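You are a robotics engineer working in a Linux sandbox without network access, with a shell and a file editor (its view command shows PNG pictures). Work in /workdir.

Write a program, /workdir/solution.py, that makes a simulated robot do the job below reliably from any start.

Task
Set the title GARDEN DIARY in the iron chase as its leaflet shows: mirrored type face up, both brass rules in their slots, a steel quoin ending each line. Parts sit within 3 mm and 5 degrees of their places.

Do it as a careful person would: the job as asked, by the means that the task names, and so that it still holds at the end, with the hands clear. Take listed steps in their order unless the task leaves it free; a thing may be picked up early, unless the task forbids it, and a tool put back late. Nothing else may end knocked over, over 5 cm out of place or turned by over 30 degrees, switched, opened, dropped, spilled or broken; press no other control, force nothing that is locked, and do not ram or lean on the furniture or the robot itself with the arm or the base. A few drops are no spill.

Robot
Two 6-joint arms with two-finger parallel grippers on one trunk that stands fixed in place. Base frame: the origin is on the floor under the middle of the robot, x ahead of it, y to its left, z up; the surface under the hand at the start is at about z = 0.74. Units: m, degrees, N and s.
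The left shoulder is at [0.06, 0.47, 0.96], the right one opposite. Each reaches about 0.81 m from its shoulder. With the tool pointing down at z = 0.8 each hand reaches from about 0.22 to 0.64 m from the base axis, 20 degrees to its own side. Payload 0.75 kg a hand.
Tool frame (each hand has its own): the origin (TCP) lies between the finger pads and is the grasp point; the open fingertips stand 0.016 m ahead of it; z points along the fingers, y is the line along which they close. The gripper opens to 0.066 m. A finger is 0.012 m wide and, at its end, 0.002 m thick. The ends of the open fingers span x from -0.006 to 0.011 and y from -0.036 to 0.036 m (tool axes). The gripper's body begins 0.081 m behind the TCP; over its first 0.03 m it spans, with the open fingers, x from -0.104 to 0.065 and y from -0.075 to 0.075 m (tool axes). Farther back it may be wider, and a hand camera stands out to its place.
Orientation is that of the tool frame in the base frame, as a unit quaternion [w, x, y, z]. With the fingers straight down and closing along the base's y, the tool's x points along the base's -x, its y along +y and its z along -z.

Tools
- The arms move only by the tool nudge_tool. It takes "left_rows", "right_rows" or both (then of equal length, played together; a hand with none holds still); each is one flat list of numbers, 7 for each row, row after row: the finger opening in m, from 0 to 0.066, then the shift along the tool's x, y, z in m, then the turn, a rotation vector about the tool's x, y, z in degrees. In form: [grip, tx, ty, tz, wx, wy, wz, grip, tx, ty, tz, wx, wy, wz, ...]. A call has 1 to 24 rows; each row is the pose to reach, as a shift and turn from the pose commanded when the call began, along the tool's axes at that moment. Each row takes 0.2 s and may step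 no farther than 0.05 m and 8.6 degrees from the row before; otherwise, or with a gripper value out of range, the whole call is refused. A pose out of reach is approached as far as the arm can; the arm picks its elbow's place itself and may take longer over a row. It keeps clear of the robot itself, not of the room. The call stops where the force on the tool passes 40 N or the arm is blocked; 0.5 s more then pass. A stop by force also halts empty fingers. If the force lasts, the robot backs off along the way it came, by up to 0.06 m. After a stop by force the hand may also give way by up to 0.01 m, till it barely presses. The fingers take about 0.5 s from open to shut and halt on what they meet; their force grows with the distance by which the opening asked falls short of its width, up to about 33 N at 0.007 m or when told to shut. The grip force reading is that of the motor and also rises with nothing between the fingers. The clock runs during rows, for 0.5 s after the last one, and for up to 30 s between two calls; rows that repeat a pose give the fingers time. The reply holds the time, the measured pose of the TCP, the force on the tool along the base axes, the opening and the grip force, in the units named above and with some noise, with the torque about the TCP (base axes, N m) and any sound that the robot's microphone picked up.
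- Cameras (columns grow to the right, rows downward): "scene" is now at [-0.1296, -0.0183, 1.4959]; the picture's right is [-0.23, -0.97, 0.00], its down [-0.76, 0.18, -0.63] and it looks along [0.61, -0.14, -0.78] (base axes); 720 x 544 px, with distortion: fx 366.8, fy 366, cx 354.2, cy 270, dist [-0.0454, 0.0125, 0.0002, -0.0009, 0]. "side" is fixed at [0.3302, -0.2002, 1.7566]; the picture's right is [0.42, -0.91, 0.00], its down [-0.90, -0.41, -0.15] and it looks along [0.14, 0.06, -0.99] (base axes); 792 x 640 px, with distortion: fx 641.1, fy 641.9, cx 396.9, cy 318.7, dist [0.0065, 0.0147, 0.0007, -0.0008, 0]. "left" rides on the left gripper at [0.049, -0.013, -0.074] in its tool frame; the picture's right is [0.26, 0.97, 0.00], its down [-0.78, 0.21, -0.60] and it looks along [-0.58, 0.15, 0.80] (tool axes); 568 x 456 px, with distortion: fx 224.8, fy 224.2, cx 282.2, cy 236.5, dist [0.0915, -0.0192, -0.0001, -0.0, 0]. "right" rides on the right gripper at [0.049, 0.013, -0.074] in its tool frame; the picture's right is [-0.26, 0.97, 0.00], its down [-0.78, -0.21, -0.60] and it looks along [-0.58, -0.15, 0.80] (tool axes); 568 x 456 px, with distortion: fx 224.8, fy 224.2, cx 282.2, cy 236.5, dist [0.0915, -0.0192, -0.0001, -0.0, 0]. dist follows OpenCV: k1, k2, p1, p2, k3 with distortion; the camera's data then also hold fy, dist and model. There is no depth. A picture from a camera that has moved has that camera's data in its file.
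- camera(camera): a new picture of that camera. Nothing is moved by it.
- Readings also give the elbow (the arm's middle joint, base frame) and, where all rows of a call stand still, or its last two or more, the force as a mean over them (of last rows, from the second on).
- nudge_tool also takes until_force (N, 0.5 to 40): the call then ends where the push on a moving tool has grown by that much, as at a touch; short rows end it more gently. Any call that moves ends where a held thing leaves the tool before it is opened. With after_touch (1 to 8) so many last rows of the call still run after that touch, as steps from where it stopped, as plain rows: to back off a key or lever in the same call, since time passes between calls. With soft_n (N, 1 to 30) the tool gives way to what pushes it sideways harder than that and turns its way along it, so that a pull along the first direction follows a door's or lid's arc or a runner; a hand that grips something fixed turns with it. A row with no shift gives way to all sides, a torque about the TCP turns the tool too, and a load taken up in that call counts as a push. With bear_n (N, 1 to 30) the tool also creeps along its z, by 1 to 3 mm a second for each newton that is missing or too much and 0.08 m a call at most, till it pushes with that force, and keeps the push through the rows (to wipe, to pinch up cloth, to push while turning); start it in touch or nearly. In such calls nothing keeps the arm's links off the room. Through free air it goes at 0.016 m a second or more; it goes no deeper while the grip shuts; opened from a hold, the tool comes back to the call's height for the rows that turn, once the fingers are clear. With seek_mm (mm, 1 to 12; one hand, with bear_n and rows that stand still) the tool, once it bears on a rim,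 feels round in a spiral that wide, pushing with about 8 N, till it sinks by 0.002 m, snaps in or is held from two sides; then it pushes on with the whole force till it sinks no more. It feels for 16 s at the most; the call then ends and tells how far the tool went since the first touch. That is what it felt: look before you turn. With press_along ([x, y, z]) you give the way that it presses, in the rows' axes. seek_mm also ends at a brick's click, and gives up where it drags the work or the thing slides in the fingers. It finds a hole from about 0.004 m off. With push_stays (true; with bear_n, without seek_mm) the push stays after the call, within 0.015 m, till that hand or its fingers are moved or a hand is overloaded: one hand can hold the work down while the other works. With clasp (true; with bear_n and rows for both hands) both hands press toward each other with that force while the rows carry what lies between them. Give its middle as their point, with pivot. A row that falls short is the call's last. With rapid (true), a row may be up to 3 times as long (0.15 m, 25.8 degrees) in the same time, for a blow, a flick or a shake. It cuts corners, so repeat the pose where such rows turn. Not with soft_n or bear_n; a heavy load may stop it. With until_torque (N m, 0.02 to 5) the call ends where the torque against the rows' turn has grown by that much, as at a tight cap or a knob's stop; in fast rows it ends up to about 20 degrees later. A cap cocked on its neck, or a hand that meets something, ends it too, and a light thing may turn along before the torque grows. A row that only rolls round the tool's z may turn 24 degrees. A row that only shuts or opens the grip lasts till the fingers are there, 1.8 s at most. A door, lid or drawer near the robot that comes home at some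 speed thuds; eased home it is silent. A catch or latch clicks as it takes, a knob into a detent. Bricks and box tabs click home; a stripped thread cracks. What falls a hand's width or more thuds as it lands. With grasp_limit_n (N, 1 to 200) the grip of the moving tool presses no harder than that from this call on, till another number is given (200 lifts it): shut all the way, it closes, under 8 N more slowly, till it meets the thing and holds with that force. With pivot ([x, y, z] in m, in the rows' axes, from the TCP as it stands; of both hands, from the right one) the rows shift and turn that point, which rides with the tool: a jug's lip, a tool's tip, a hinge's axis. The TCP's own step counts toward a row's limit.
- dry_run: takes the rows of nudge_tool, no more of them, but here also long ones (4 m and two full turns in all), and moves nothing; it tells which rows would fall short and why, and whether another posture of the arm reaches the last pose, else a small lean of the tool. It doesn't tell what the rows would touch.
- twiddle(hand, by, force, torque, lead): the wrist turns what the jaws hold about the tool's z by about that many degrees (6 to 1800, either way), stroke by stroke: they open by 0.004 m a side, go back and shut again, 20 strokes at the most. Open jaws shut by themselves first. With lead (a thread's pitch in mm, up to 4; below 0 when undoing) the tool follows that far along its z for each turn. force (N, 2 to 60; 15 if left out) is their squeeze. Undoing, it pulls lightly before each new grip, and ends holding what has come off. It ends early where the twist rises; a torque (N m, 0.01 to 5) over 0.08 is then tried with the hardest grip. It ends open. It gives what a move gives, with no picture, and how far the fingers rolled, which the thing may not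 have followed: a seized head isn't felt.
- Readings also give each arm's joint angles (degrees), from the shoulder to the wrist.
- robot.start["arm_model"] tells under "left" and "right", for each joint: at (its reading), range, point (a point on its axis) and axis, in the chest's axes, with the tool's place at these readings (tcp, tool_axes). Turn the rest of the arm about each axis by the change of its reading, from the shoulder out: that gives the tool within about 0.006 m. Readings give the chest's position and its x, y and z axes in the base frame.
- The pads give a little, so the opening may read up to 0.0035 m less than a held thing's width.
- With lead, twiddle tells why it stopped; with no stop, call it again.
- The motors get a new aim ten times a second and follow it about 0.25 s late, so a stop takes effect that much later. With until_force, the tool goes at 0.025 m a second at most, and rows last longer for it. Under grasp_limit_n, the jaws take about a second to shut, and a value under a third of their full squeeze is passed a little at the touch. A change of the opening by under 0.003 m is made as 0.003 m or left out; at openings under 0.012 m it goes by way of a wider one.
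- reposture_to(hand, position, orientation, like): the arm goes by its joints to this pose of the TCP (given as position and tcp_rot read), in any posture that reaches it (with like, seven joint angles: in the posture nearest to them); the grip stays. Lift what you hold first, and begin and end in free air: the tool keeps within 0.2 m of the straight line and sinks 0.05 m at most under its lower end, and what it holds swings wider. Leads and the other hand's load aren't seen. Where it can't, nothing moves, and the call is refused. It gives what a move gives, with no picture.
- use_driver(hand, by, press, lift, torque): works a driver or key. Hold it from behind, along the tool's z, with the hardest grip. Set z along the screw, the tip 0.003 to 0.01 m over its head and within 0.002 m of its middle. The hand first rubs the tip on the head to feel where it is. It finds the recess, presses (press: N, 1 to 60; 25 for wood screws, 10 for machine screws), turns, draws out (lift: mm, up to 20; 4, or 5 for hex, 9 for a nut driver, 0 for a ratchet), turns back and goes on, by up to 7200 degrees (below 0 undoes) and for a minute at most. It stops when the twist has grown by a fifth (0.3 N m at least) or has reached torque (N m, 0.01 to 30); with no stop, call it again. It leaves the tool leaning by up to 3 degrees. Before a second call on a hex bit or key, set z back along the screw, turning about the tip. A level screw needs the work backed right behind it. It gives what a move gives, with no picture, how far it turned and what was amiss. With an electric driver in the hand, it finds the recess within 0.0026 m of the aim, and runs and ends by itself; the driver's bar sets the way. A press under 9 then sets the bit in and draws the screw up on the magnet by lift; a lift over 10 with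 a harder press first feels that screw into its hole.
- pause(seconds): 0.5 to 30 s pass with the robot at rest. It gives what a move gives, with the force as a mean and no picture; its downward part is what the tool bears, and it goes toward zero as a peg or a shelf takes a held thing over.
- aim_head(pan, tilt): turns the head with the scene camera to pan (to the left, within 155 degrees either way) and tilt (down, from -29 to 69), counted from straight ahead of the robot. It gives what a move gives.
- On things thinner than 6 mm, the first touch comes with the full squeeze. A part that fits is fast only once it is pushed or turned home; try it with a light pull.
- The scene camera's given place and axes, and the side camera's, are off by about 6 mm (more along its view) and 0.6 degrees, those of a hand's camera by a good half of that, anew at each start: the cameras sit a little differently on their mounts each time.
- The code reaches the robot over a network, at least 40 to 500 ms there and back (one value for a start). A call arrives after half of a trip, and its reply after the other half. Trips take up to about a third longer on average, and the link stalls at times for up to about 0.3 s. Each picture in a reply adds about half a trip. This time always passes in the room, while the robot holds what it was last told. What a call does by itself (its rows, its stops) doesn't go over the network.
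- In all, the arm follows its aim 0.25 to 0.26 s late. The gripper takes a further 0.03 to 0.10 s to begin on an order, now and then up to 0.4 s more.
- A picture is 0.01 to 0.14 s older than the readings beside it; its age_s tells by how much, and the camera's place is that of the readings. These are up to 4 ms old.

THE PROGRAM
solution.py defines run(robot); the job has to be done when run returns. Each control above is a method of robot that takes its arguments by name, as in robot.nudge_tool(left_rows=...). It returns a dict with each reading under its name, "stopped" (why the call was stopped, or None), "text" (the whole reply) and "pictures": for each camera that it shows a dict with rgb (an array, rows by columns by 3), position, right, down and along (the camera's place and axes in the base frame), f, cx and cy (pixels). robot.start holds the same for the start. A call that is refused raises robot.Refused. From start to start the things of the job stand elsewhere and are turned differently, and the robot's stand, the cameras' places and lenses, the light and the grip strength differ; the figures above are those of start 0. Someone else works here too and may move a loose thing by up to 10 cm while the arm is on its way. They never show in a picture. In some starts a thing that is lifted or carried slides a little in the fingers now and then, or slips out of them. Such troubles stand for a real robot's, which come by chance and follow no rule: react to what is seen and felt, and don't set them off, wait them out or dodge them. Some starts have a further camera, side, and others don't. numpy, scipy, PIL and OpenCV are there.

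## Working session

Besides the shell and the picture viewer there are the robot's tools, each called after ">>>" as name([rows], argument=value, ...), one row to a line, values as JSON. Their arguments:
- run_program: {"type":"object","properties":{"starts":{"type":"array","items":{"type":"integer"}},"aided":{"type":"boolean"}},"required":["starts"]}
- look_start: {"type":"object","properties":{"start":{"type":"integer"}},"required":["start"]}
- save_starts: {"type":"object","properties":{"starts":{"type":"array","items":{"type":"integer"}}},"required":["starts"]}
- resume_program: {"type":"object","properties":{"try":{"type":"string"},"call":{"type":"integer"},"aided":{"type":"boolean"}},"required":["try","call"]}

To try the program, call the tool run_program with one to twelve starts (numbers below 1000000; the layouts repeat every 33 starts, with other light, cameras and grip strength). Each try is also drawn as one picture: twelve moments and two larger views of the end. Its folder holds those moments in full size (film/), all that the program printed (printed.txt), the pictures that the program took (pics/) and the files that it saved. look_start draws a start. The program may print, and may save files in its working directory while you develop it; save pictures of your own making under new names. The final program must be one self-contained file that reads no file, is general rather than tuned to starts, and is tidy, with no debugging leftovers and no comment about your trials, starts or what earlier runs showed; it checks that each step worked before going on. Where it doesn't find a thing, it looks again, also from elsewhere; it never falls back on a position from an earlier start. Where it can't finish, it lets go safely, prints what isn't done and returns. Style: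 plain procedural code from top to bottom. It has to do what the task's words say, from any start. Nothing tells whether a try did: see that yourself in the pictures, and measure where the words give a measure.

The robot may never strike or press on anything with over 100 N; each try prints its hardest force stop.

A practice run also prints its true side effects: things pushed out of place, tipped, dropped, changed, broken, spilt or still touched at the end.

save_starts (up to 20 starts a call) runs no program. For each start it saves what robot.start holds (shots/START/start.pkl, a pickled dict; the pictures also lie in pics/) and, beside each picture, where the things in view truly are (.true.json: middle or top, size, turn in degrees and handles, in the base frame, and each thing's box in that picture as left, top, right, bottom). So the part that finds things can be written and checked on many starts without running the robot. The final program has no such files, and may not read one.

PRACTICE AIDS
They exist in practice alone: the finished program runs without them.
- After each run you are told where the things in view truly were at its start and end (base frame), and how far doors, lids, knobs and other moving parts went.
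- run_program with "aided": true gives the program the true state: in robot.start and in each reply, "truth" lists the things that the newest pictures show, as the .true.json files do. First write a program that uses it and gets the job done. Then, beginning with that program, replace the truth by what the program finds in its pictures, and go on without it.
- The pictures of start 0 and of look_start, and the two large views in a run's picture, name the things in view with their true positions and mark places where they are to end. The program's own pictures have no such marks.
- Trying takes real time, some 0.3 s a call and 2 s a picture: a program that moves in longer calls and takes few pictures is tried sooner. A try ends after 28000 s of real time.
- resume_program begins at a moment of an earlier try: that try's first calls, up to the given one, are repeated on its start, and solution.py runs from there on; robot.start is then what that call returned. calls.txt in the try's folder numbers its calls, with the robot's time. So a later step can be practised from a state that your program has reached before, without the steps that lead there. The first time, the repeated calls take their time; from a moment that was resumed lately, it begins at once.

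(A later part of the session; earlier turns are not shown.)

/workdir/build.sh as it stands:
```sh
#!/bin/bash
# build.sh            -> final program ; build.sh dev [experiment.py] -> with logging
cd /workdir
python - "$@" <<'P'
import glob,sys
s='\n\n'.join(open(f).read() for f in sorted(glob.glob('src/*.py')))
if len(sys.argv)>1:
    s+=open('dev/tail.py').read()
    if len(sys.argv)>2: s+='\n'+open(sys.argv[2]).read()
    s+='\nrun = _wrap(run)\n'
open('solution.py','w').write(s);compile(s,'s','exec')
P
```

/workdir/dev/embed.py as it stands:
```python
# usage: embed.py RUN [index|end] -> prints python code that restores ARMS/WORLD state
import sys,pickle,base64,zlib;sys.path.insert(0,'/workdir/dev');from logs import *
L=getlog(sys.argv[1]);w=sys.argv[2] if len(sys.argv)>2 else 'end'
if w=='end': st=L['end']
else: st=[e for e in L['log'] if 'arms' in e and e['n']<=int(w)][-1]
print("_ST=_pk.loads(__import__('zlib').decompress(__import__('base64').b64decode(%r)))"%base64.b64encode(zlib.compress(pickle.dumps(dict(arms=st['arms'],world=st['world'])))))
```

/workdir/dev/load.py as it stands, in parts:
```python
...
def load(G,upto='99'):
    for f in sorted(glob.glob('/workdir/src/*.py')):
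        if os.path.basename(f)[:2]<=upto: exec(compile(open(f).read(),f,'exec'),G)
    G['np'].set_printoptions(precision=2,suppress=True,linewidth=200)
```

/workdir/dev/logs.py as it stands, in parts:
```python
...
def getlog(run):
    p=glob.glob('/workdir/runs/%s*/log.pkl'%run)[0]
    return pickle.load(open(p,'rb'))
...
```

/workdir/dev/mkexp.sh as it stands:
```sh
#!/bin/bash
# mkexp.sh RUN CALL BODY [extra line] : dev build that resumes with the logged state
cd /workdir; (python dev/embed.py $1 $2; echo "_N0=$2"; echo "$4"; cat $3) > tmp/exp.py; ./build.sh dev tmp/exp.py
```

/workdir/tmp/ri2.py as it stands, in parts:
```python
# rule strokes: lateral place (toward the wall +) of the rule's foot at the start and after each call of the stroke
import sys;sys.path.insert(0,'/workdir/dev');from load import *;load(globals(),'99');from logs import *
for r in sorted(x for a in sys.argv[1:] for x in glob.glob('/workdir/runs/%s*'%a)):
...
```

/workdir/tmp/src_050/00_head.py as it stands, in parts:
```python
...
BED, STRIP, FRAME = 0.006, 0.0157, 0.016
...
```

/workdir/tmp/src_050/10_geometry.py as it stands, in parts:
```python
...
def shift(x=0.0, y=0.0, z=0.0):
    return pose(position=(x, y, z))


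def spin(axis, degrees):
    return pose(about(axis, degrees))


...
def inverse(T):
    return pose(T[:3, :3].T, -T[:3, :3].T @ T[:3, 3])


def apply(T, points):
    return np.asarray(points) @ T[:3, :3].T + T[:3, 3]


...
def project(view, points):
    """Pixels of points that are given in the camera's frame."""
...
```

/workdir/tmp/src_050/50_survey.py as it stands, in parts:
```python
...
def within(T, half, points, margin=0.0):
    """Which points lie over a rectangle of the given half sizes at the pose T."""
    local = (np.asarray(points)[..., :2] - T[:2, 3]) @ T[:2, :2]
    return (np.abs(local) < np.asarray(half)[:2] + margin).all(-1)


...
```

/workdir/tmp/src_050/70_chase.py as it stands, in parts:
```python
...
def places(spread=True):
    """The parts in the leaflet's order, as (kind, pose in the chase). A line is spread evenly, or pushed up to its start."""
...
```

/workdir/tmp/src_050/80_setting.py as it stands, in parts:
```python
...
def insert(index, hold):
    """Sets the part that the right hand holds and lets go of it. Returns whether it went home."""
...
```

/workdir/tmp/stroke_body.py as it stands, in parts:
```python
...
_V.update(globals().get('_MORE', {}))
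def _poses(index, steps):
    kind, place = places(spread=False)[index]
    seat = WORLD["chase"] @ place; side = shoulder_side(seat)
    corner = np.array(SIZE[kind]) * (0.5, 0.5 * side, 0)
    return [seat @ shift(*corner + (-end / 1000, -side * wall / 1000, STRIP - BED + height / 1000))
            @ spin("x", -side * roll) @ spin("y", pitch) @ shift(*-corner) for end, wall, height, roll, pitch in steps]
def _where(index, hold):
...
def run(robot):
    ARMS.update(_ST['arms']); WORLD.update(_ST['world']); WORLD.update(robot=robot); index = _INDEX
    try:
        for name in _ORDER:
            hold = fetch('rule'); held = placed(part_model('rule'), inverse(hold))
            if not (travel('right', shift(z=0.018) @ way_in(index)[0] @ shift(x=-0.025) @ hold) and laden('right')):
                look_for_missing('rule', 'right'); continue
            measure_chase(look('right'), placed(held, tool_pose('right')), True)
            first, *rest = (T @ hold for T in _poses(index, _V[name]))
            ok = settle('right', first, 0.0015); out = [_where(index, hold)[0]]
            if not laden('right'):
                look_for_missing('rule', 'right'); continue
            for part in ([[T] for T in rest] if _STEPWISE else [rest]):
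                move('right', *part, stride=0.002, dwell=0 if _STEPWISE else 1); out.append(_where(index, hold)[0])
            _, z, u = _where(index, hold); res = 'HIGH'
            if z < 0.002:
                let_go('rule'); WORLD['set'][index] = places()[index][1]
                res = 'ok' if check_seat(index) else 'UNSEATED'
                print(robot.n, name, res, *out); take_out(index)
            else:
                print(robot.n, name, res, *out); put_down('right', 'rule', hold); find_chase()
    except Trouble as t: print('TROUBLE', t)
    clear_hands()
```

View /workdir/tmp/a.png

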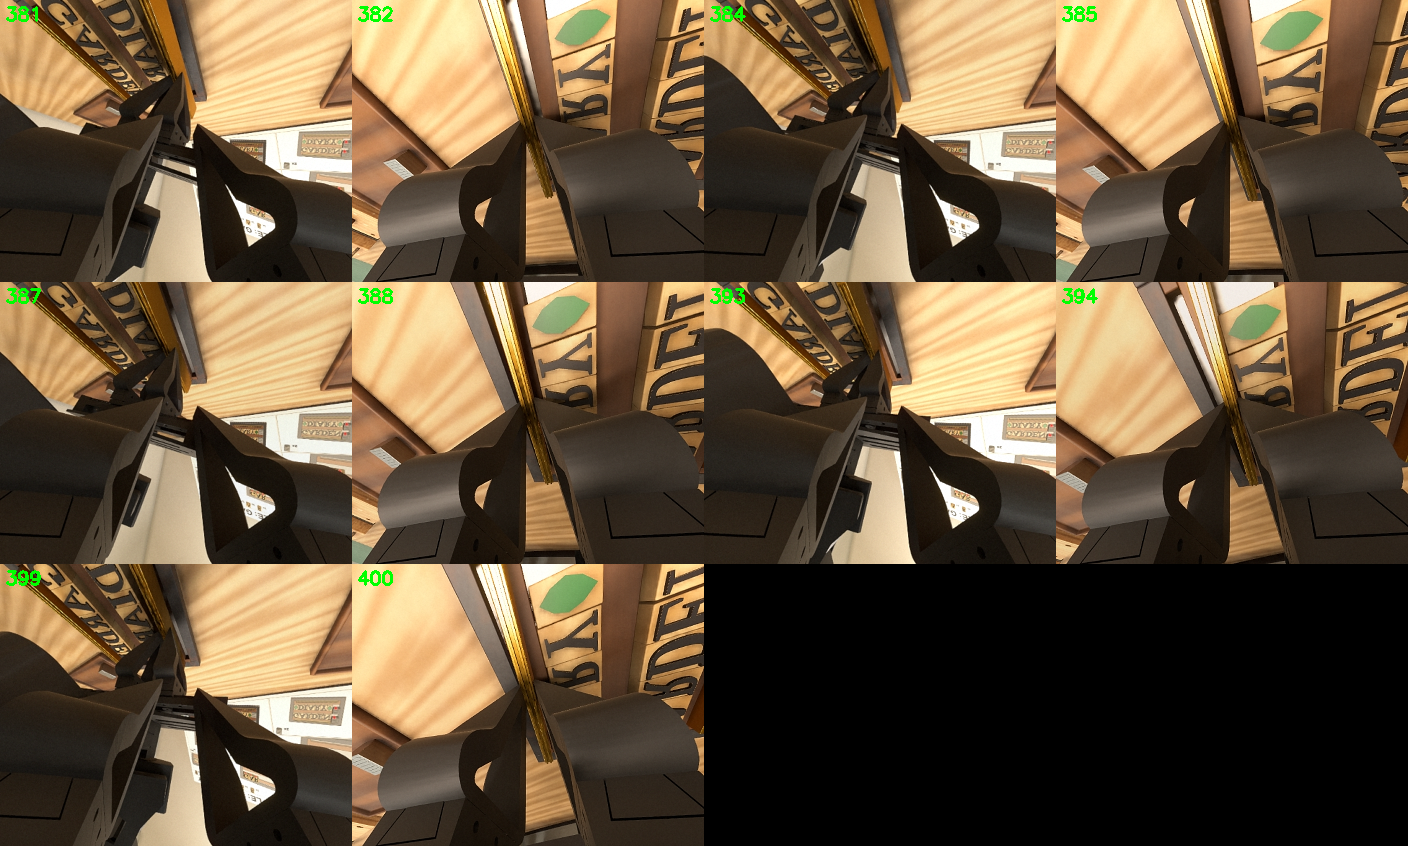

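```bash
cd /workdir && export OPENBLAS_NUM_THREADS=1; cat > tmp/w1.py <<'E'
import sys;sys.path.insert(0,'/workdir/dev');from load import *;load(globals(),'99');from logs import *
L=getlog('053_start441')['log'];ims=[]
hold=[e for e in L if e['k']=='out' and e['name']=='fetch'][0]['r']
for e in L:
    if e['k']=='view' and e['v']['camera']=='right' and e['n'] in (382,385,388,391,394,397):
        v=e['v'];im=cv2.imdecode(e['png'],1)[:,:,::-1].copy();s=2.2;x0,x1,y0,y1=200,360,0,360
        k=cv2.resize(im[y0:y1,x0:x1],None,fx=s,fy=s,interpolation=cv2.INTER_CUBIC);k=(255*(k/255.)**0.7).astype(np.uint8)
        M=inverse(e['arms']['right']['mount'])@inverse(hold)
        for z,col in ((0.023,(0,255,0)),):
            for x in (0.075,):
                P=project(v,apply(M,np.array([[x,-0.004,z],[x,0.004,z]])))
                cv2.line(k,*[tuple(((p-[x0,y0]+.5)*s).astype(int)) for p in P],col,1)
        for pitch,col in ((-4,(255,0,255)),):
            P=project(v,apply(M@shift(z=0.013)@spin('y',pitch)@shift(z=-0.013),np.array([[0.075,-0.004,0.023],[0.075,0.004,0.023]])))
            cv2.line(k,*[tuple(((p-[x0,y0]+.5)*s).astype(int)) for p in P],col,1)
        cv2.putText(k,str(e['n']),(5,20),0,.6,(0,255,0),2);ims.append(k[300:])
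cv2.imwrite('tmp/a.png',np.hstack([i[:,90:] for i in ims]))
E
python tmp/w1.py
```

```text
(no output)
```

View /workdir/tmp/a.png

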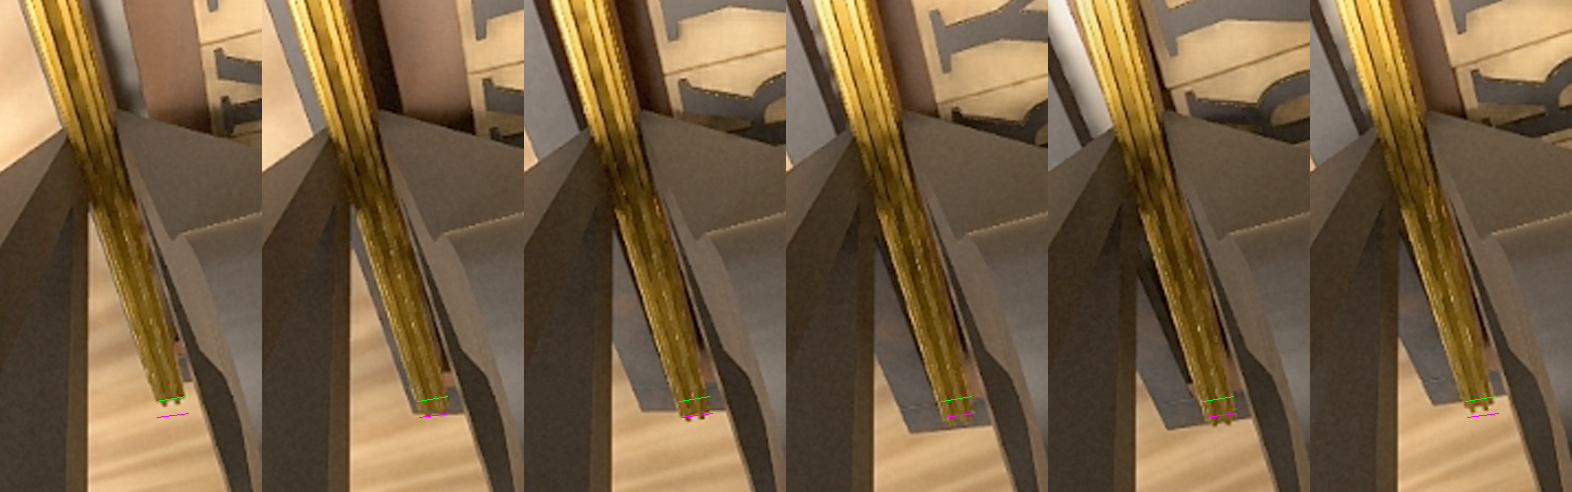

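```bash
cd /workdir
cat > tmp/more.py <<'E'
_MORE = dict(
 diag=((10, 6, 3, 10, 9), (10, 5, -1, 10, 9), (10, -5, -7, 10, 9), (8, -4, -11, 3, 9), (-8, -3, -12, 2, 8),
      (-8, -3, -13, 1, 0), (10, -2, -15, 0, 0), (-8, -2, -15, 0, 0), (1, 0, -12, 0, 0)),
 diag2=((10, 6, 3, 16, 9), (10, 5, -1, 16, 9), (10, -5, -7, 16, 9), (8, -4, -11, 3, 9), (-8, -3, -12, 2, 8),
      (-8, -3, -13, 1, 0), (10, -2, -15, 0, 0), (-8, -2, -15, 0, 0), (1, 0, -12, 0, 0)),
)
E
dev/mkexp.sh 051_start441 355 tmp/stroke_body.py "$(cat tmp/more.py; echo '_INDEX=14; _STEPWISE=True; _ORDER=["diag","diag2"]*6')"
```

```text
(no output)
```

>>> resume_program(try="051_start441", call=355)

```text
start 441: the program ran to its end; ended at 1503 s after 359 calls; force stops 0; side effects: none; picture: runs/054_start441/film.png
truly, at the start (base frame, m): iron chase middle [0.579, -0.147, 0.748], turned 160.0 degrees; letter g type middle [0.516, 0.113, 0.756], turned -109.0 degrees; letter a type middle [0.534, -0.342, 0.756], turned -101.0 degrees; letter r type middle [0.569, 0.045, 0.756], turned -111.0 degrees; letter d type middle [0.597, -0.401, 0.756], turned -89.0 degrees; letter e type middle [0.463, 0.182, 0.756], turned -100.0 degrees; letter n type middle [0.462, -0.39, 0.756], turned -96.0 degrees; leaf ornament middle [0.457, -0.444, 0.756], turned -101.0 degrees; letter d type middle [0.437, 0.077, 0.756], turned -104.0 degrees; letter i type middle [0.602, -0.347, 0.756], turned -90.0 degrees; letter a type middle [0.529, 0.166, 0.756], turned -102.0 degrees; letter r type middle [0.525, -0.449, 0.756], turned -96.0 degrees; letter y type middle [0.45, 0.13, 0.756], turned -104.0 degrees; leaf ornament middle [0.53, -0.395, 0.756], turned -96.0 degrees; brass rule middle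 [0.543, -0.501, 0.756], turned -5.0 degrees; steel quoin middle [0.503, 0.061, 0.755], turned -108.0 degrees
truly, at the end (base frame, m): iron chase middle [0.429, -0.176, 0.748], turned 156.0 degrees; letter g type middle [0.354, -0.172, 0.758], turned 156.0 degrees; letter a type middle [0.378, -0.183, 0.758], turned 156.0 degrees; letter r type middle [0.448, -0.154, 0.758], turned 156.0 degrees; letter d type middle [0.42, -0.201, 0.758], turned 156.0 degrees; letter e type middle [0.439, -0.209, 0.758], turned 156.0 degrees; letter n type middle [0.46, -0.219, 0.758], turned 156.0 degrees; leaf ornament middle [0.373, -0.121, 0.758], turned 156.0 degrees; letter d type middle [0.391, -0.129, 0.758], turned 156.0 degrees; letter i type middle [0.408, -0.136, 0.758], turned 156.0 degrees; letter a type middle [0.426, -0.144, 0.758], turned 156.0 degrees; letter r type middle [0.4, -0.192, 0.758], turned 156.0 degrees; letter y type middle [0.467, -0.162, 0.758], turned 156.0 degrees; leaf ornament middle [0.485, -0.17, 0.758], turned 156.0 degrees; brass rule middle [0.404, -0.233, 0.758], turned 156.0 degrees; steel quoin middle [0.503, 0.061, 0.755], turned -108.0 degrees
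389 diag HIGH -10,-6.5,12.8|p8.9 -9,-4.9,9.0|p8.9 -10,1.4,6.2|p9.2 -13,2.0,1.5|p9.4 -1,0.6,-0.5|p8.5 1,-0.1,5.4|p0.8 -4,-5.3,5.8|p0.3 -2,-3.3,4.6|p1.1 -2,-4.1,5.6|p0.5
416 diag2 ok -10,-4.9,11.5|p8.9 -11,-5.9,8.6|p9.1 -11,-0.5,6.3|p9.1 -11,0.1,2.8|p9.4 -11,0.1,2.9|p9.3 -1,-0.0,-0.6|p0.7 -1,-0.2,-1.0|p-0.4 -1,0.0,-1.6|p0.4 -1,-0.5,-1.5|p0.1
443 diag HIGH -9,-5.5,13.1|p8.9 -11,-5.7,7.7|p9.1 -11,0.9,5.2|p9.0 -13,2.5,1.6|p9.3 5,4.8,-3.7|p7.9 5,-0.6,4.7|p0.5 -5,-5.0,4.6|p0.4 -2,-2.7,4.1|p0.9 -3,-4.0,4.6|p0.6
470 diag2 ok -10,-5.2,12.1|p9.0 -11,-3.6,7.5|p9.1 -11,-0.3,6.5|p9.0 -11,-0.3,3.6|p9.2 -11,-0.2,3.8|p9.2 -0,0.1,0.4|p0.5 -2,-0.3,-1.2|p-0.4 -1,-0.5,-2.0|p0.4 -1,-0.0,-2.2|p0.2
503 diag ok -12,-5.0,12.7|p8.9 -11,-5.9,9.6|p9.3 -11,0.0,7.2|p9.4 -10,-0.3,4.2|p9.4 -9,-0.5,4.1|p9.1 -0,-0.1,0.2|p0.8 -1,-0.2,0.3|p-0.3 -0,-0.1,-0.3|p0.6 -1,-0.5,-0.0|p0.2
533 diag2 ok -9,-5.7,11.9|p8.9 -11,-5.2,8.9|p8.9 -12,0.5,7.0|p8.9 -13,3.7,0.9|p9.2 4,1.4,-0.0|p8.0 5,-0.8,5.9|p0.8 -2,-0.5,-2.8|p-0.3 -1,-0.4,-2.9|p0.5 -1,-0.3,-2.2|p0.1
561 diag HIGH -10,-5.6,13.3|p8.8 -11,-5.2,8.5|p9.1 -10,0.7,5.4|p9.1 -13,2.1,1.8|p9.2 -2,0.4,-0.5|p8.5 -0,0.1,4.5|p0.9 -6,-5.1,5.3|p0.1 -1,-2.4,4.1|p1.0 -2,-3.5,4.6|p0.6
589 diag2 ok -10,-5.7,12.9|p8.9 -10,-5.6,9.1|p9.0 -11,0.1,6.8|p8.8 -13,2.6,1.5|p9.1 3,1.0,0.1|p8.2 3,-1.0,2.3|p0.4 -2,-0.3,-3.2|p-0.1 -1,-0.2,-3.1|p0.5 -2,-0.6,-1.8|p0.0
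620 diag ok -13,-5.8,13.7|p9.3 -8,-3.8,7.4|p9.1 -8,1.0,5.0|p9.1 -7,0.7,2.2|p9.0 -7,0.5,2.3|p8.9 -1,1.1,-0.1|p1.0 -2,0.8,-2.3|p-0.2 -1,0.9,-2.5|p0.7 -1,0.9,-1.8|p-0.1
653 diag2 ok -12,-6.4,13.6|p9.0 -11,-5.2,8.9|p8.9 -11,0.6,6.4|p9.2 -9,0.6,2.0|p9.3 -8,0.5,2.0|p9.1 -0,1.0,-1.9|p0.7 -1,1.1,-1.0|p-0.5 0,0.4,-2.0|p0.4 -1,0.8,-1.2|p-0.1
678 diag HIGH -10,-6.9,12.1|p8.9 -10,-5.9,9.4|p8.9 -13,1.2,6.8|p9.1 -13,4.0,0.8|p9.3 2,1.9,-0.2|p8.4 3,-0.1,6.4|p0.6 -6,-5.3,6.5|p0.3 -4,-2.2,5.7|p1.0 -4,-2.5,6.3|p0.4
704 diag2 ok -9,-5.6,12.3|p8.9 -12,-5.4,9.0|p8.7 -11,0.3,6.6|p8.9 -12,2.1,1.7|p9.2 4,0.5,0.4|p7.9 4,-0.5,1.1|p0.9 -2,-0.5,-1.7|p-0.4 -1,-0.2,-2.6|p0.3 -1,-0.3,-1.9|p0.0
calls 714 pics 45 real 528 cpu 28
```

```bash
cd /workdir
python - <<'E'
s=open('/workdir/tmp/stroke_body.py').read()
s=s.replace('''@ spin("x", -side * roll) @ spin("y", pitch) @ shift(*-corner) for end, wall, height, roll, pitch in steps]''',
'''@ spin("z", side * (sum(yaw) + _BIAS[0])) @ spin("x", -side * roll) @ spin("y", pitch) @ shift(*-corner) for end, wall, height, roll, pitch, *yaw in steps]''')
s=s.replace("def _poses","_BIAS = [0, 0, 0]\ndef _poses").replace("-side * wall / 1000, STRIP - BED + height / 1000","-side * (wall + _BIAS[1]) / 1000, STRIP - BED + (height + _BIAS[2]) / 1000")
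s=s.replace("for name in _ORDER:\n","for name in _ORDER:\n            name, _BIAS[:] = (name, (0, 0, 0)) if isinstance(name, str) else (name[0], name[1:])\n")
s=s.replace("print(robot.n, name, res","print(robot.n, name, *_BIAS, res")
open('/workdir/tmp/stroke_body.py','w').write(s)
E
cat > tmp/more.py <<'E'
_MORE = dict(
 diag2=((10, 6, 3, 16, 9), (10, 5, -1, 16, 9), (10, -5, -7, 16, 9), (8, -4, -11, 3, 9), (-8, -3, -12, 2, 8),
      (-8, -3, -13, 1, 0), (10, -2, -15, 0, 0), (-8, -2, -15, 0, 0), (1, 0, -12, 0, 0)),
 flat=((10, 6, 3, 16, 5, 2), (10, 5, -3, 16, 5, 2), (10, -5, -9, 16, 4, 2), (10, -3, -14, 3, 4, 1), (-8, -3, -14, 1, 4, 0),
      (-8, -2, -14, 0, 0), (10, -2, -15, 0, 0), (-8, -2, -15, 0, 0), (1, 0, -12, 0, 0)),
 lead=((10, 6, 3, 16, 9, 2), (10, 5, -1, 16, 9, 2), (10, -5, -7, 16, 9, 2), (10, -2, -12, 3, 8, 1.5), (-8, -2, -13, 1, 5, 1),
      (-8, -2, -14, 0, 0), (10, -2, -15, 0, 0), (-8, -2, -15, 0, 0), (1, 0, -12, 0, 0)),
)
E
dev/mkexp.sh 051_start441 355 tmp/stroke_body.py "$(cat tmp/more.py; echo '_INDEX=14; _STEPWISE=True; _ORDER=["flat","lead"]*6')"
```

```text
(no output)
```

>>> resume_program(try="051_start441", call=355)

```text
start 441: the program ran to its end; ended at 1551 s after 371 calls; force stops 0; side effects: none; picture: runs/055_start441/film.png
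truly, at the start (base frame, m): iron chase middle [0.579, -0.147, 0.748], turned 160.0 degrees; letter g type middle [0.516, 0.113, 0.756], turned -109.0 degrees; letter a type middle [0.534, -0.342, 0.756], turned -101.0 degrees; letter r type middle [0.569, 0.045, 0.756], turned -111.0 degrees; letter d type middle [0.597, -0.401, 0.756], turned -89.0 degrees; letter e type middle [0.463, 0.182, 0.756], turned -100.0 degrees; letter n type middle [0.462, -0.39, 0.756], turned -96.0 degrees; leaf ornament middle [0.457, -0.444, 0.756], turned -101.0 degrees; letter d type middle [0.437, 0.077, 0.756], turned -104.0 degrees; letter i type middle [0.602, -0.347, 0.756], turned -90.0 degrees; letter a type middle [0.529, 0.166, 0.756], turned -102.0 degrees; letter r type middle [0.525, -0.449, 0.756], turned -96.0 degrees; letter y type middle [0.45, 0.13, 0.756], turned -104.0 degrees; leaf ornament middle [0.53, -0.395, 0.756], turned -96.0 degrees; brass rule middle [0.543, -0.501, 0.756], turned -5.0 degrees; steel quoin middle [0.503, 0.061, 0.755], turned -108.0 degrees
truly, at the end (base frame, m): iron chase middle [0.429, -0.176, 0.748], turned 156.0 degrees; letter g type middle [0.354, -0.173, 0.758], turned 156.0 degrees; letter a type middle [0.378, -0.183, 0.758], turned 156.0 degrees; letter r type middle [0.447, -0.155, 0.758], turned 156.0 degrees; letter d type middle [0.419, -0.201, 0.758], turned 156.0 degrees; letter e type middle [0.438, -0.21, 0.758], turned 156.0 degrees; letter n type middle [0.46, -0.219, 0.758], turned 156.0 degrees; leaf ornament middle [0.372, -0.121, 0.758], turned 156.0 degrees; letter d type middle [0.391, -0.129, 0.758], turned 156.0 degrees; letter i type middle [0.407, -0.137, 0.758], turned 156.0 degrees; letter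 a type middle [0.426, -0.145, 0.758], turned 156.0 degrees; letter r type middle [0.4, -0.193, 0.758], turned 156.0 degrees; letter y type middle [0.467, -0.163, 0.758], turned 156.0 degrees; leaf ornament middle [0.485, -0.171, 0.758], turned 157.0 degrees; brass rule middle [0.404, -0.233, 0.758], turned 156.0 degrees; steel quoin middle [0.503, 0.061, 0.755], turned -108.0 degrees
392 flat 0 0 0 ok -10,-6.6,12.6|p4.7 -10,-6.2,7.9|p4.7 -11,1.1,4.2|p3.7 -10,1.4,-2.4|p4.1 0,1.2,-2.5|p4.6 1,1.2,-2.1|p0.5 -0,1.6,-2.1|p-0.5 1,1.1,-2.8|p0.4 -0,0.9,-2.4|p-0.1
421 lead 0 0 0 HIGH -9,-6.2,11.9|p8.7 -12,-4.1,8.5|p8.7 -12,2.8,5.8|p8.9 -15,1.6,1.2|p8.4 2,0.8,0.1|p5.3 4,-2.7,4.9|p0.7 -3,-5.2,5.7|p0.1 -1,-2.8,4.9|p0.7 -2,-3.3,5.2|p0.4
445 flat 0 0 0 HIGH -11,-4.6,12.2|p4.8 -11,-5.2,7.8|p4.7 -10,-0.3,4.6|p3.8 -12,0.2,1.9|p4.2 3,2.4,2.2|p4.2 3,-1.9,6.7|p0.3 -3,-5.7,7.0|p-0.1 -1,-4.3,5.6|p0.7 -1,-4.6,6.5|p0.4
471 lead 0 0 0 ok -9,-6.0,12.2|p8.4 -10,-4.7,7.8|p8.6 -12,0.3,7.0|p8.7 -16,1.3,0.6|p8.5 -3,1.7,1.0|p5.8 -1,-0.1,1.7|p0.8 -2,-0.1,-1.9|p-0.2 -1,-0.4,-1.9|p0.2 -1,-0.2,-1.7|p-0.1
503 flat 0 0 0 ok -10,-5.7,12.2|p4.8 -10,-4.7,6.8|p4.6 -11,0.5,4.4|p3.9 -10,1.2,-2.0|p4.2 -0,0.9,-3.1|p4.4 0,1.0,-1.9|p0.6 -0,1.0,-2.2|p-0.4 1,1.3,-3.0|p0.5 -0,0.5,-1.7|p-0.0
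534 lead 0 0 0 ok -10,-5.7,12.9|p8.7 -10,-6.3,8.8|p8.5 -12,-0.0,6.7|p8.8 -12,-0.3,-0.9|p8.1 -2,0.3,-1.3|p5.7 -1,-0.0,-1.7|p0.6 -2,-0.4,-1.1|p-0.4 -1,-0.6,-1.7|p0.5 -1,-0.2,-1.4|p0.1
565 flat 0 0 0 ok -11,-5.0,13.2|p4.6 -10,-4.2,6.0|p4.6 -10,-0.0,3.0|p3.9 -11,0.8,-3.6|p4.5 -1,1.0,-4.4|p4.7 -0,1.0,-3.9|p0.9 -1,0.9,-3.4|p-0.1 0,0.6,-3.7|p0.7 -1,0.7,-3.4|p0.2
598 lead 0 0 0 ok -9,-6.9,13.1|p8.8 -10,-4.9,8.5|p8.9 -10,-0.1,6.5|p8.6 -10,-0.4,-1.3|p7.8 1,0.3,-1.3|p5.4 2,-0.1,-1.0|p0.5 2,-0.2,-0.3|p-0.5 3,-0.2,-0.7|p0.3 1,-0.2,-1.0|p0.2
626 flat 0 0 0 HIGH -10,-6.2,12.7|p4.7 -10,-5.9,8.8|p4.6 -10,-1.2,3.5|p4.0 -11,-0.6,4.3|p4.5 5,-0.2,-0.5|p4.5 7,-0.6,4.3|p0.4 6,-0.5,5.0|p-0.5 6,-1.0,3.8|p0.5 6,-0.5,4.7|p-0.3
654 lead 0 0 0 ok -9,-5.5,11.8|p8.6 -12,-3.5,9.2|p8.5 -12,0.6,6.9|p8.8 -15,1.6,-1.3|p8.1 -3,1.4,0.2|p5.7 1,0.1,1.2|p0.7 0,0.1,-1.9|p-0.7 1,0.2,-2.3|p0.1 0,-0.7,-2.5|p0.0
683 flat 0 0 0 HIGH -9,-6.2,14.0|p4.7 -12,-4.9,7.3|p4.7 -12,-0.7,4.4|p4.0 -13,-0.1,-0.2|p4.5 -0,-0.2,-0.6|p4.6 2,-0.7,4.0|p0.6 2,-0.3,5.0|p-0.2 2,-0.9,4.1|p0.4 2,-0.5,4.8|p-0.1
714 lead 0 0 0 ok -10,-5.3,11.6|p8.6 -10,-5.4,9.9|p8.8 -10,-0.3,7.1|p8.8 -10,-0.3,-1.0|p8.1 -3,0.4,-0.9|p6.0 -2,-0.3,-0.3|p0.9 -3,-0.5,0.7|p0.0 -2,-0.8,0.3|p0.4 -2,-0.6,0.5|p0.1
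calls 726 pics 45 real 566 cpu 29
```

```bash
cd /workdir
cat > tmp/more.py <<'E'
_MORE = dict(
 v4=((10, 7, 3, 16, 10, 1.5), (10, 6, -2, 16, 10, 1.5), (10, -5, -7, 16, 10, 1.5), (10, -2, -12, 2, 9, 1), (-8, -2, -12, 1, 6, 0.5),
      (-8, -2, -10, 0, 0), (12, -2, -10, 0, 0), (-10, -2, -10, 0, 0), (0, -1, -15, 0, 0), (1, 0, -12, 0, 0)),
 v5=((10, 7, 3, 20, 12, 2), (10, 6, -2, 20, 12, 2), (10, -5, -8, 20, 12, 2), (10, -3, -10, 10, 12, 1), (10, -1, -14, 0, 11, 0), (-8, -1, -12, 0, 7, 0),
      (-8, -2, -10, 0, 0), (12, -2, -10, 0, 0), (-10, -2, -10, 0, 0), (0, -1, -15, 0, 0), (1, 0, -12, 0, 0)),
)
_B=[(0,0,0),(0.7,0,0),(-0.7,0,0),(0,2,0),(0,-2,0),(0,0,2),(0,0,-2),(0,0,0)]
E
dev/mkexp.sh 051_start441 355 tmp/stroke_body.py "$(cat tmp/more.py; echo '_INDEX=14; _STEPWISE=False; _ORDER=[(v,*b) for b in _B for v in ("v4","v5","old")]')"
```

```text
(no output)
```

>>> resume_program(try="051_start441", call=355)

```text
start 441: the program ran to its end; ended at 2231 s after 576 calls; force stops 0; side effects: none; picture: runs/056_start441/film.png
truly, at the start (base frame, m): iron chase middle [0.579, -0.147, 0.748], turned 160.0 degrees; letter g type middle [0.516, 0.113, 0.756], turned -109.0 degrees; letter a type middle [0.534, -0.342, 0.756], turned -101.0 degrees; letter r type middle [0.569, 0.045, 0.756], turned -111.0 degrees; letter d type middle [0.597, -0.401, 0.756], turned -89.0 degrees; letter e type middle [0.463, 0.182, 0.756], turned -100.0 degrees; letter n type middle [0.462, -0.39, 0.756], turned -96.0 degrees; leaf ornament middle [0.457, -0.444, 0.756], turned -101.0 degrees; letter d type middle [0.437, 0.077, 0.756], turned -104.0 degrees; letter i type middle [0.602, -0.347, 0.756], turned -90.0 degrees; letter a type middle [0.529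, 0.166, 0.756], turned -102.0 degrees; letter r type middle [0.525, -0.449, 0.756], turned -96.0 degrees; letter y type middle [0.45, 0.13, 0.756], turned -104.0 degrees; leaf ornament middle [0.53, -0.395, 0.756], turned -96.0 degrees; brass rule middle [0.543, -0.501, 0.756], turned -5.0 degrees; steel quoin middle [0.503, 0.061, 0.755], turned -108.0 degrees
truly, at the end (base frame, m): iron chase middle [0.429, -0.176, 0.748], turned 156.0 degrees; letter g type middle [0.354, -0.173, 0.758], turned 156.0 degrees; letter a type middle [0.378, -0.183, 0.758], turned 156.0 degrees; letter r type middle [0.448, -0.154, 0.758], turned 156.0 degrees; letter d type middle [0.42, -0.201, 0.758], turned 156.0 degrees; letter e type middle [0.439, -0.209, 0.758], turned 156.0 degrees; letter n type middle [0.46, -0.219, 0.758], turned 156.0 degrees; leaf ornament middle [0.373, -0.121, 0.758], turned 156.0 degrees; letter d type middle [0.391, -0.129, 0.758], turned 156.0 degrees; letter i type middle [0.408, -0.136, 0.758], turned 156.0 degrees; letter a type middle [0.426, -0.145, 0.758], turned 156.0 degrees; letter r type middle [0.4, -0.193, 0.758], turned 156.0 degrees; letter y type middle [0.467, -0.162, 0.758], turned 156.0 degrees; leaf ornament middle [0.485, -0.17, 0.758], turned 156.0 degrees; brass rule middle [0.404, -0.233, 0.758], turned 156.0 degrees; steel quoin middle [0.503, 0.061, 0.755], turned -108.0 degrees
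389 v4 0 0 0 ok -10,-7.7,13.3|p9.6 1,1.0,0.5|p-0.4
413 v5 0 0 0 ok -9,-7.2,12.1|p11.6 -2,-0.1,-1.4|p-0.1
437 old 0 0 0 ok -10,-3.5,12.3|p4.0 -1,-0.3,-2.6|p0.1
466 v4 0.7 0 0 ok -11,-7.3,12.4|p9.8 0,1.6,0.1|p-0.2
STOPPED 471 stopped in row 4 (right hand): the held thing left the tool; the commanded pose is now the measured one
TROUBLE no rule was found within reach
calls 931 pics 194 real 955 cpu 244
```

```bash
cd /workdir && export OPENBLAS_NUM_THREADS=1; python dev/sum.py 056; python dev/tr.py 056_start441 466 620 | grep -v "VIEW\|< chase" | cut -c1-150 | head -60; python - <<'E'
import sys;sys.path.insert(0,'/workdir/dev');from logs import *
L=getlog('056_start441')['log'];print([e['n'] for e in L if e['k']=='view' and e['n']>466][:90])
E
```

```text
056_start441 471 STOP(the held thing left th); 532 search rule 25v; 534 fc(431,-176); 609 search rule 23v; 612 fc(431,-176); 687 search rule 23v; 690 fc(431,-176); 765 search rule 23v; 768 fc(431,-176); 928 search rule 55v
466 < measure_seat (-0.8,-62.6,3.5|-0.1 ln0.5)
466 < check_seat True
469 < settle True
470 < grip_again (3.6,0.0,27.7|0.0 ln180.0)
470 > put_down right rule
471 STOP stopped in row 4 (right hand): the held thing left the tool; the commanded pose is now the measured one
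471 < put_down None
471 > search rule 1
532 < search None
532 > clear_chase rule
532 > stray_on_chase rule
534 < find_chase None
548 < stray_on_chase [[ 0.  -0.1  0. ]
 [ 0.  -0.1  0. ]
 [ 0.  -0.1  0. ]
 ...
 [ 0.1 -0.1  0. ]
 [ 0.1 -0.1  0. ]
 [ 0.1 -0.1  0. ]]
551 < settle True
553 < clear_chase True
553 > search rule 1
609 < search None
609 > clear_chase rule
609 > stray_on_chase rule
612 < find_chase None
[468, 473, 475, 478, 480, 482, 485, 487, 490, 492, 494, 496, 499, 501, 504, 506, 508, 512, 514, 517, 519, 521, 523, 527, 529, 532, 534, 536, 538, 540, 543, 545, 548, 555, 557, 560, 562, 564, 567, 569, 572, 574, 576, 578, 581, 583, 587, 589, 592, 594, 598, 600, 602, 604, 607, 609, 612, 614, 616, 618, 621, 623, 626, 633, 635, 638, 640, 642, 645, 647, 650, 652, 654, 656, 659, 661, 665, 667, 670, 672, 676, 678, 680, 682, 685, 687, 690, 692, 694, 696]
```

View /workdir/runs/056_start441/film.png

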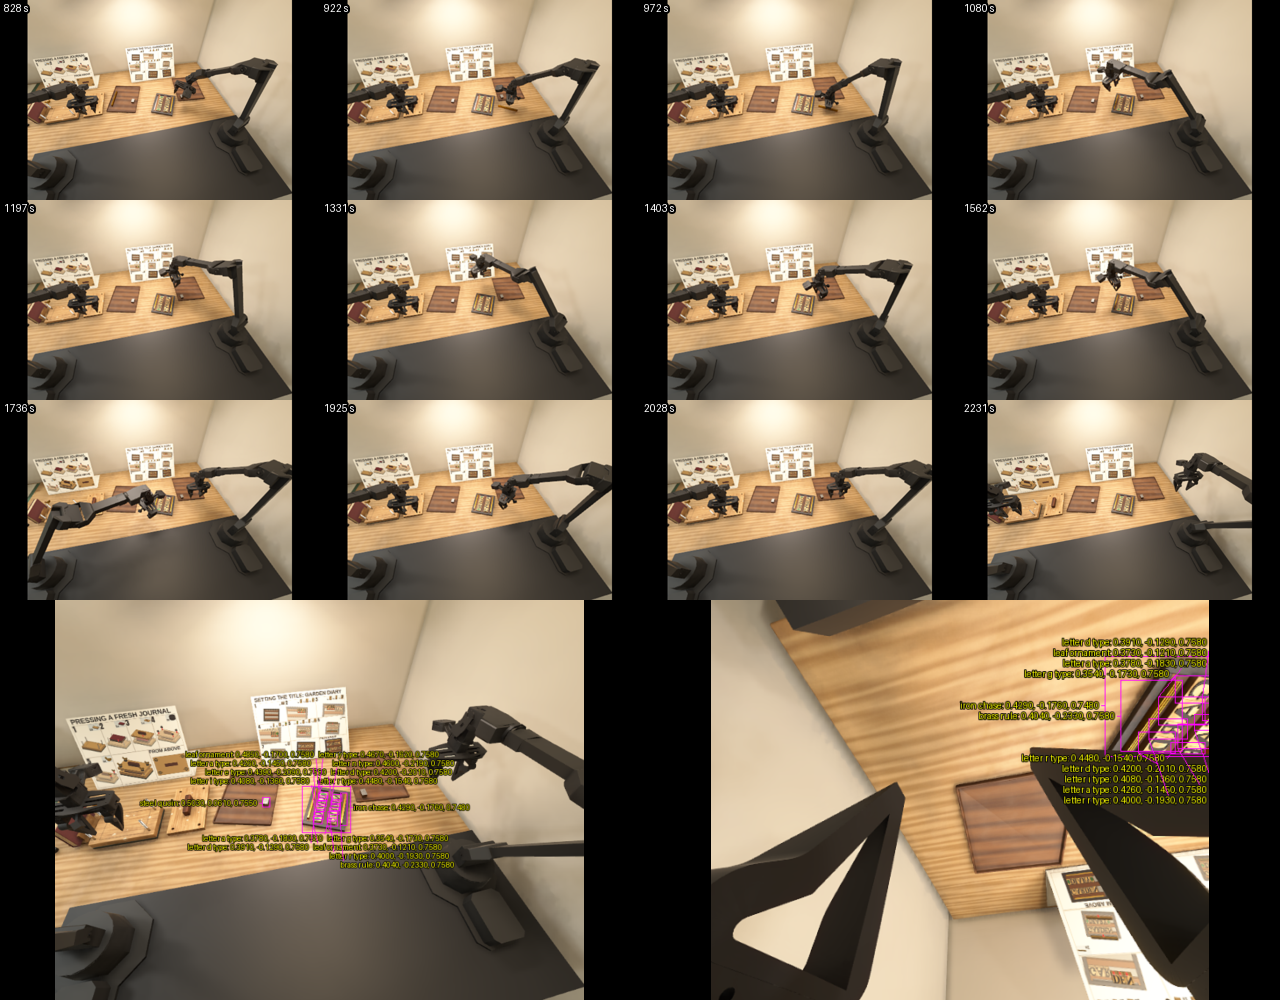

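```bash
cd /workdir && export OPENBLAS_NUM_THREADS=1; python dev/pics.py 056_start441 534,536,538,612,616,690 0.88 3; python dev/tr.py 056_start441 548 553 m | cut -c1-150 | tail -8;  python dev/tr.py 056_start441 626 632 m | cut -c1-150 | tail -8; sed -n '/^def search/,$p' src/50_survey.py
```

```text
549   mv r 5 [ 432 -114  821] err [-0.1  0.3  0.3] [0.3 0.1 0.1] gap 45.8
550   mv r 1 [ 432 -114  796] err [0.6 0.1 0.5] [-0.1  0.1  0. ] gap 45.8
551   mv r 7 [ 432 -114  776] err [1.4 0.6 0.2] [-0.2 -0.2 -0. ] gap 45.8
551 < settle True
552   mv r 0 [ 433 -113  775] err [0. 0. 0.] [0. 0. 0.] gap 0.0
553   mv r 1 [ 432 -114  821] err [-1.2  0.9  0.7] [0.1 0.3 0.5] gap 0.0
553 < clear_chase True
553 > search rule 1
628   mv r 1 [ 428 -111  796] err [-0.2  1.3  1.6] [ 0.   0.1 -0.1] gap 46.7
629   mv r 7 [ 428 -111  776] err [-1.5  0.8 -0.4] [0.1 0.3 0.1] gap 46.7
629 < settle True
630   mv r 0 [ 426 -111  773] err [0. 0. 0.] [0. 0. 0.] gap 0.0
631   mv r 1 [ 428 -111  821] err [ 0.1 -0.6  1. ] [-0.1 -0.1 -0.1] gap 0.0
631 < clear_chase True
631 > search rule 1
632   mv r 5 [461 -96 874] err [ 1.  -0.8 -0.2] [-0.2  0.3  0.2] gap 65.8
def search(kind, wanted, near, radius=1.0):
    """Looks over the table, outward from a point, till so many loose parts of a kind are known."""
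    spots = [(near[0], near[1], yaw) for yaw in (0, 90, -90)]
    spots += [(x, y, yaw) for yaw in (0, 70) for x in np.arange(0.26, 0.75, 0.12) for y in np.arange(-0.6, 0.4, 0.15)]
    for x, y, yaw in sorted(spots, key=lambda s: np.hypot(s[0] - near[0], s[1] - near[1]) + 0.3 * (s[2] == 70)):
        if len(known(kind)) >= wanted:
            return
        hand = min(HANDS, key=lambda hand: from_shoulder(hand, (x, y))[0])
        T = viewpoint(hand, (x, y, TABLE + 0.023), from_shoulder(hand, (x, y))[1] + yaw)
        if np.hypot(x - near[0], y - near[1]) < radius and T is not None and travel(hand, T, OPEN):
            note_parts_in(look(hand), kind)
```

View /workdir/tmp/a.png

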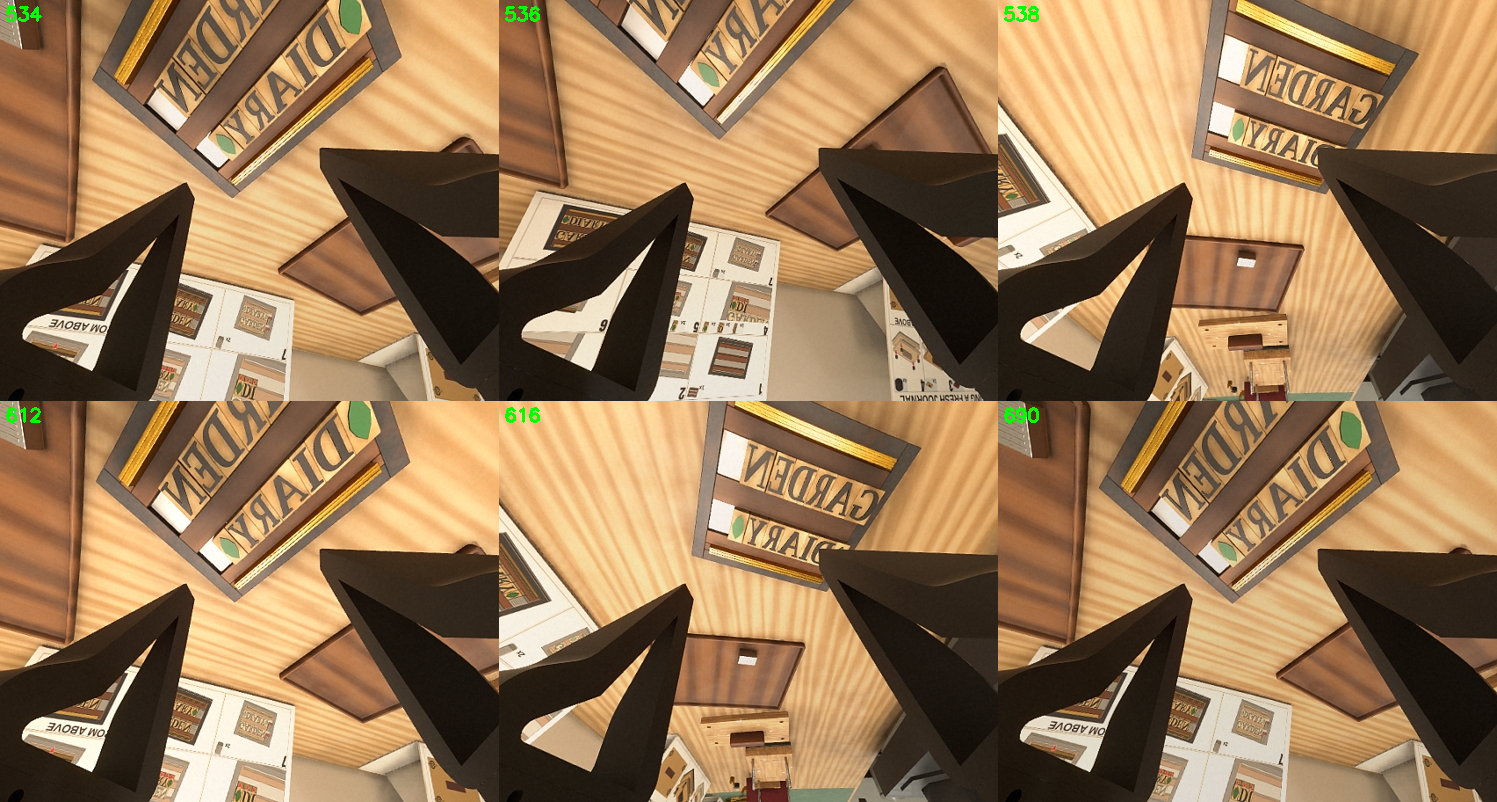

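```bash
cd /workdir && export OPENBLAS_NUM_THREADS=1; cat > tmp/w2.py <<'E'
import sys;sys.path.insert(0,'/workdir/dev');from load import *;load(globals(),'99');from logs import *
for r in sys.argv[1:]:
  L=getlog(r)['log']
  for e in L:
    if e['k']=='out' and e['name']=='stray_on_chase' and e['r'] is not None and e['a'][0]=='rule':
        p=e['r'];print(r,e['n'],len(p),(np.percentile(p[:,:2],(2,50,98),axis=0).T*1000).round().tolist(),[round(np.mean(within(places()[i][1],(0.085,0.015),p)),2) for i in (13,14)])
E
python tmp/w2.py 056_start441 037_start262 038_start262 039_start262; grep -n -A6 "^def within" src/*.py
```

```text
056_start441 548 780 [[-21.0, 30.0, 70.0], [-63.0, -58.0, -54.0]] [np.float64(0.0), np.float64(1.0)]
056_start441 626 735 [[-12.0, 36.0, 70.0], [-64.0, -58.0, -54.0]] [np.float64(0.0), np.float64(1.0)]
056_start441 704 755 [[-18.0, 33.0, 69.0], [-64.0, -58.0, -54.0]] [np.float64(0.0), np.float64(1.0)]
056_start441 782 917 [[-47.0, 18.0, 70.0], [-61.0, -57.0, -53.0]] [np.float64(0.0), np.float64(1.0)]
src/50_survey.py:7:def within(T, half, points, margin=0.0):
src/50_survey.py-8-    """Which points lie over a rectangle of the given half sizes at the pose T."""
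src/50_survey.py-9-    local = (np.asarray(points)[..., :2] - T[:2, 3]) @ T[:2, :2]
src/50_survey.py-10-    return (np.abs(local) < np.asarray(half)[:2] + margin).all(-1)
src/50_survey.py-11-
src/50_survey.py-12-
src/50_survey.py-13-def ground_at(point):Traceback (most recent call last):
  File "/workdir/tmp/w2.py", line 5, in <module>
    if e['k']=='out' and e['name']=='stray_on_chase' and e['r'] is not None and e['a'][0]=='rule':
                                                                                ~~~~~~^^^
IndexError: list index out of range
```

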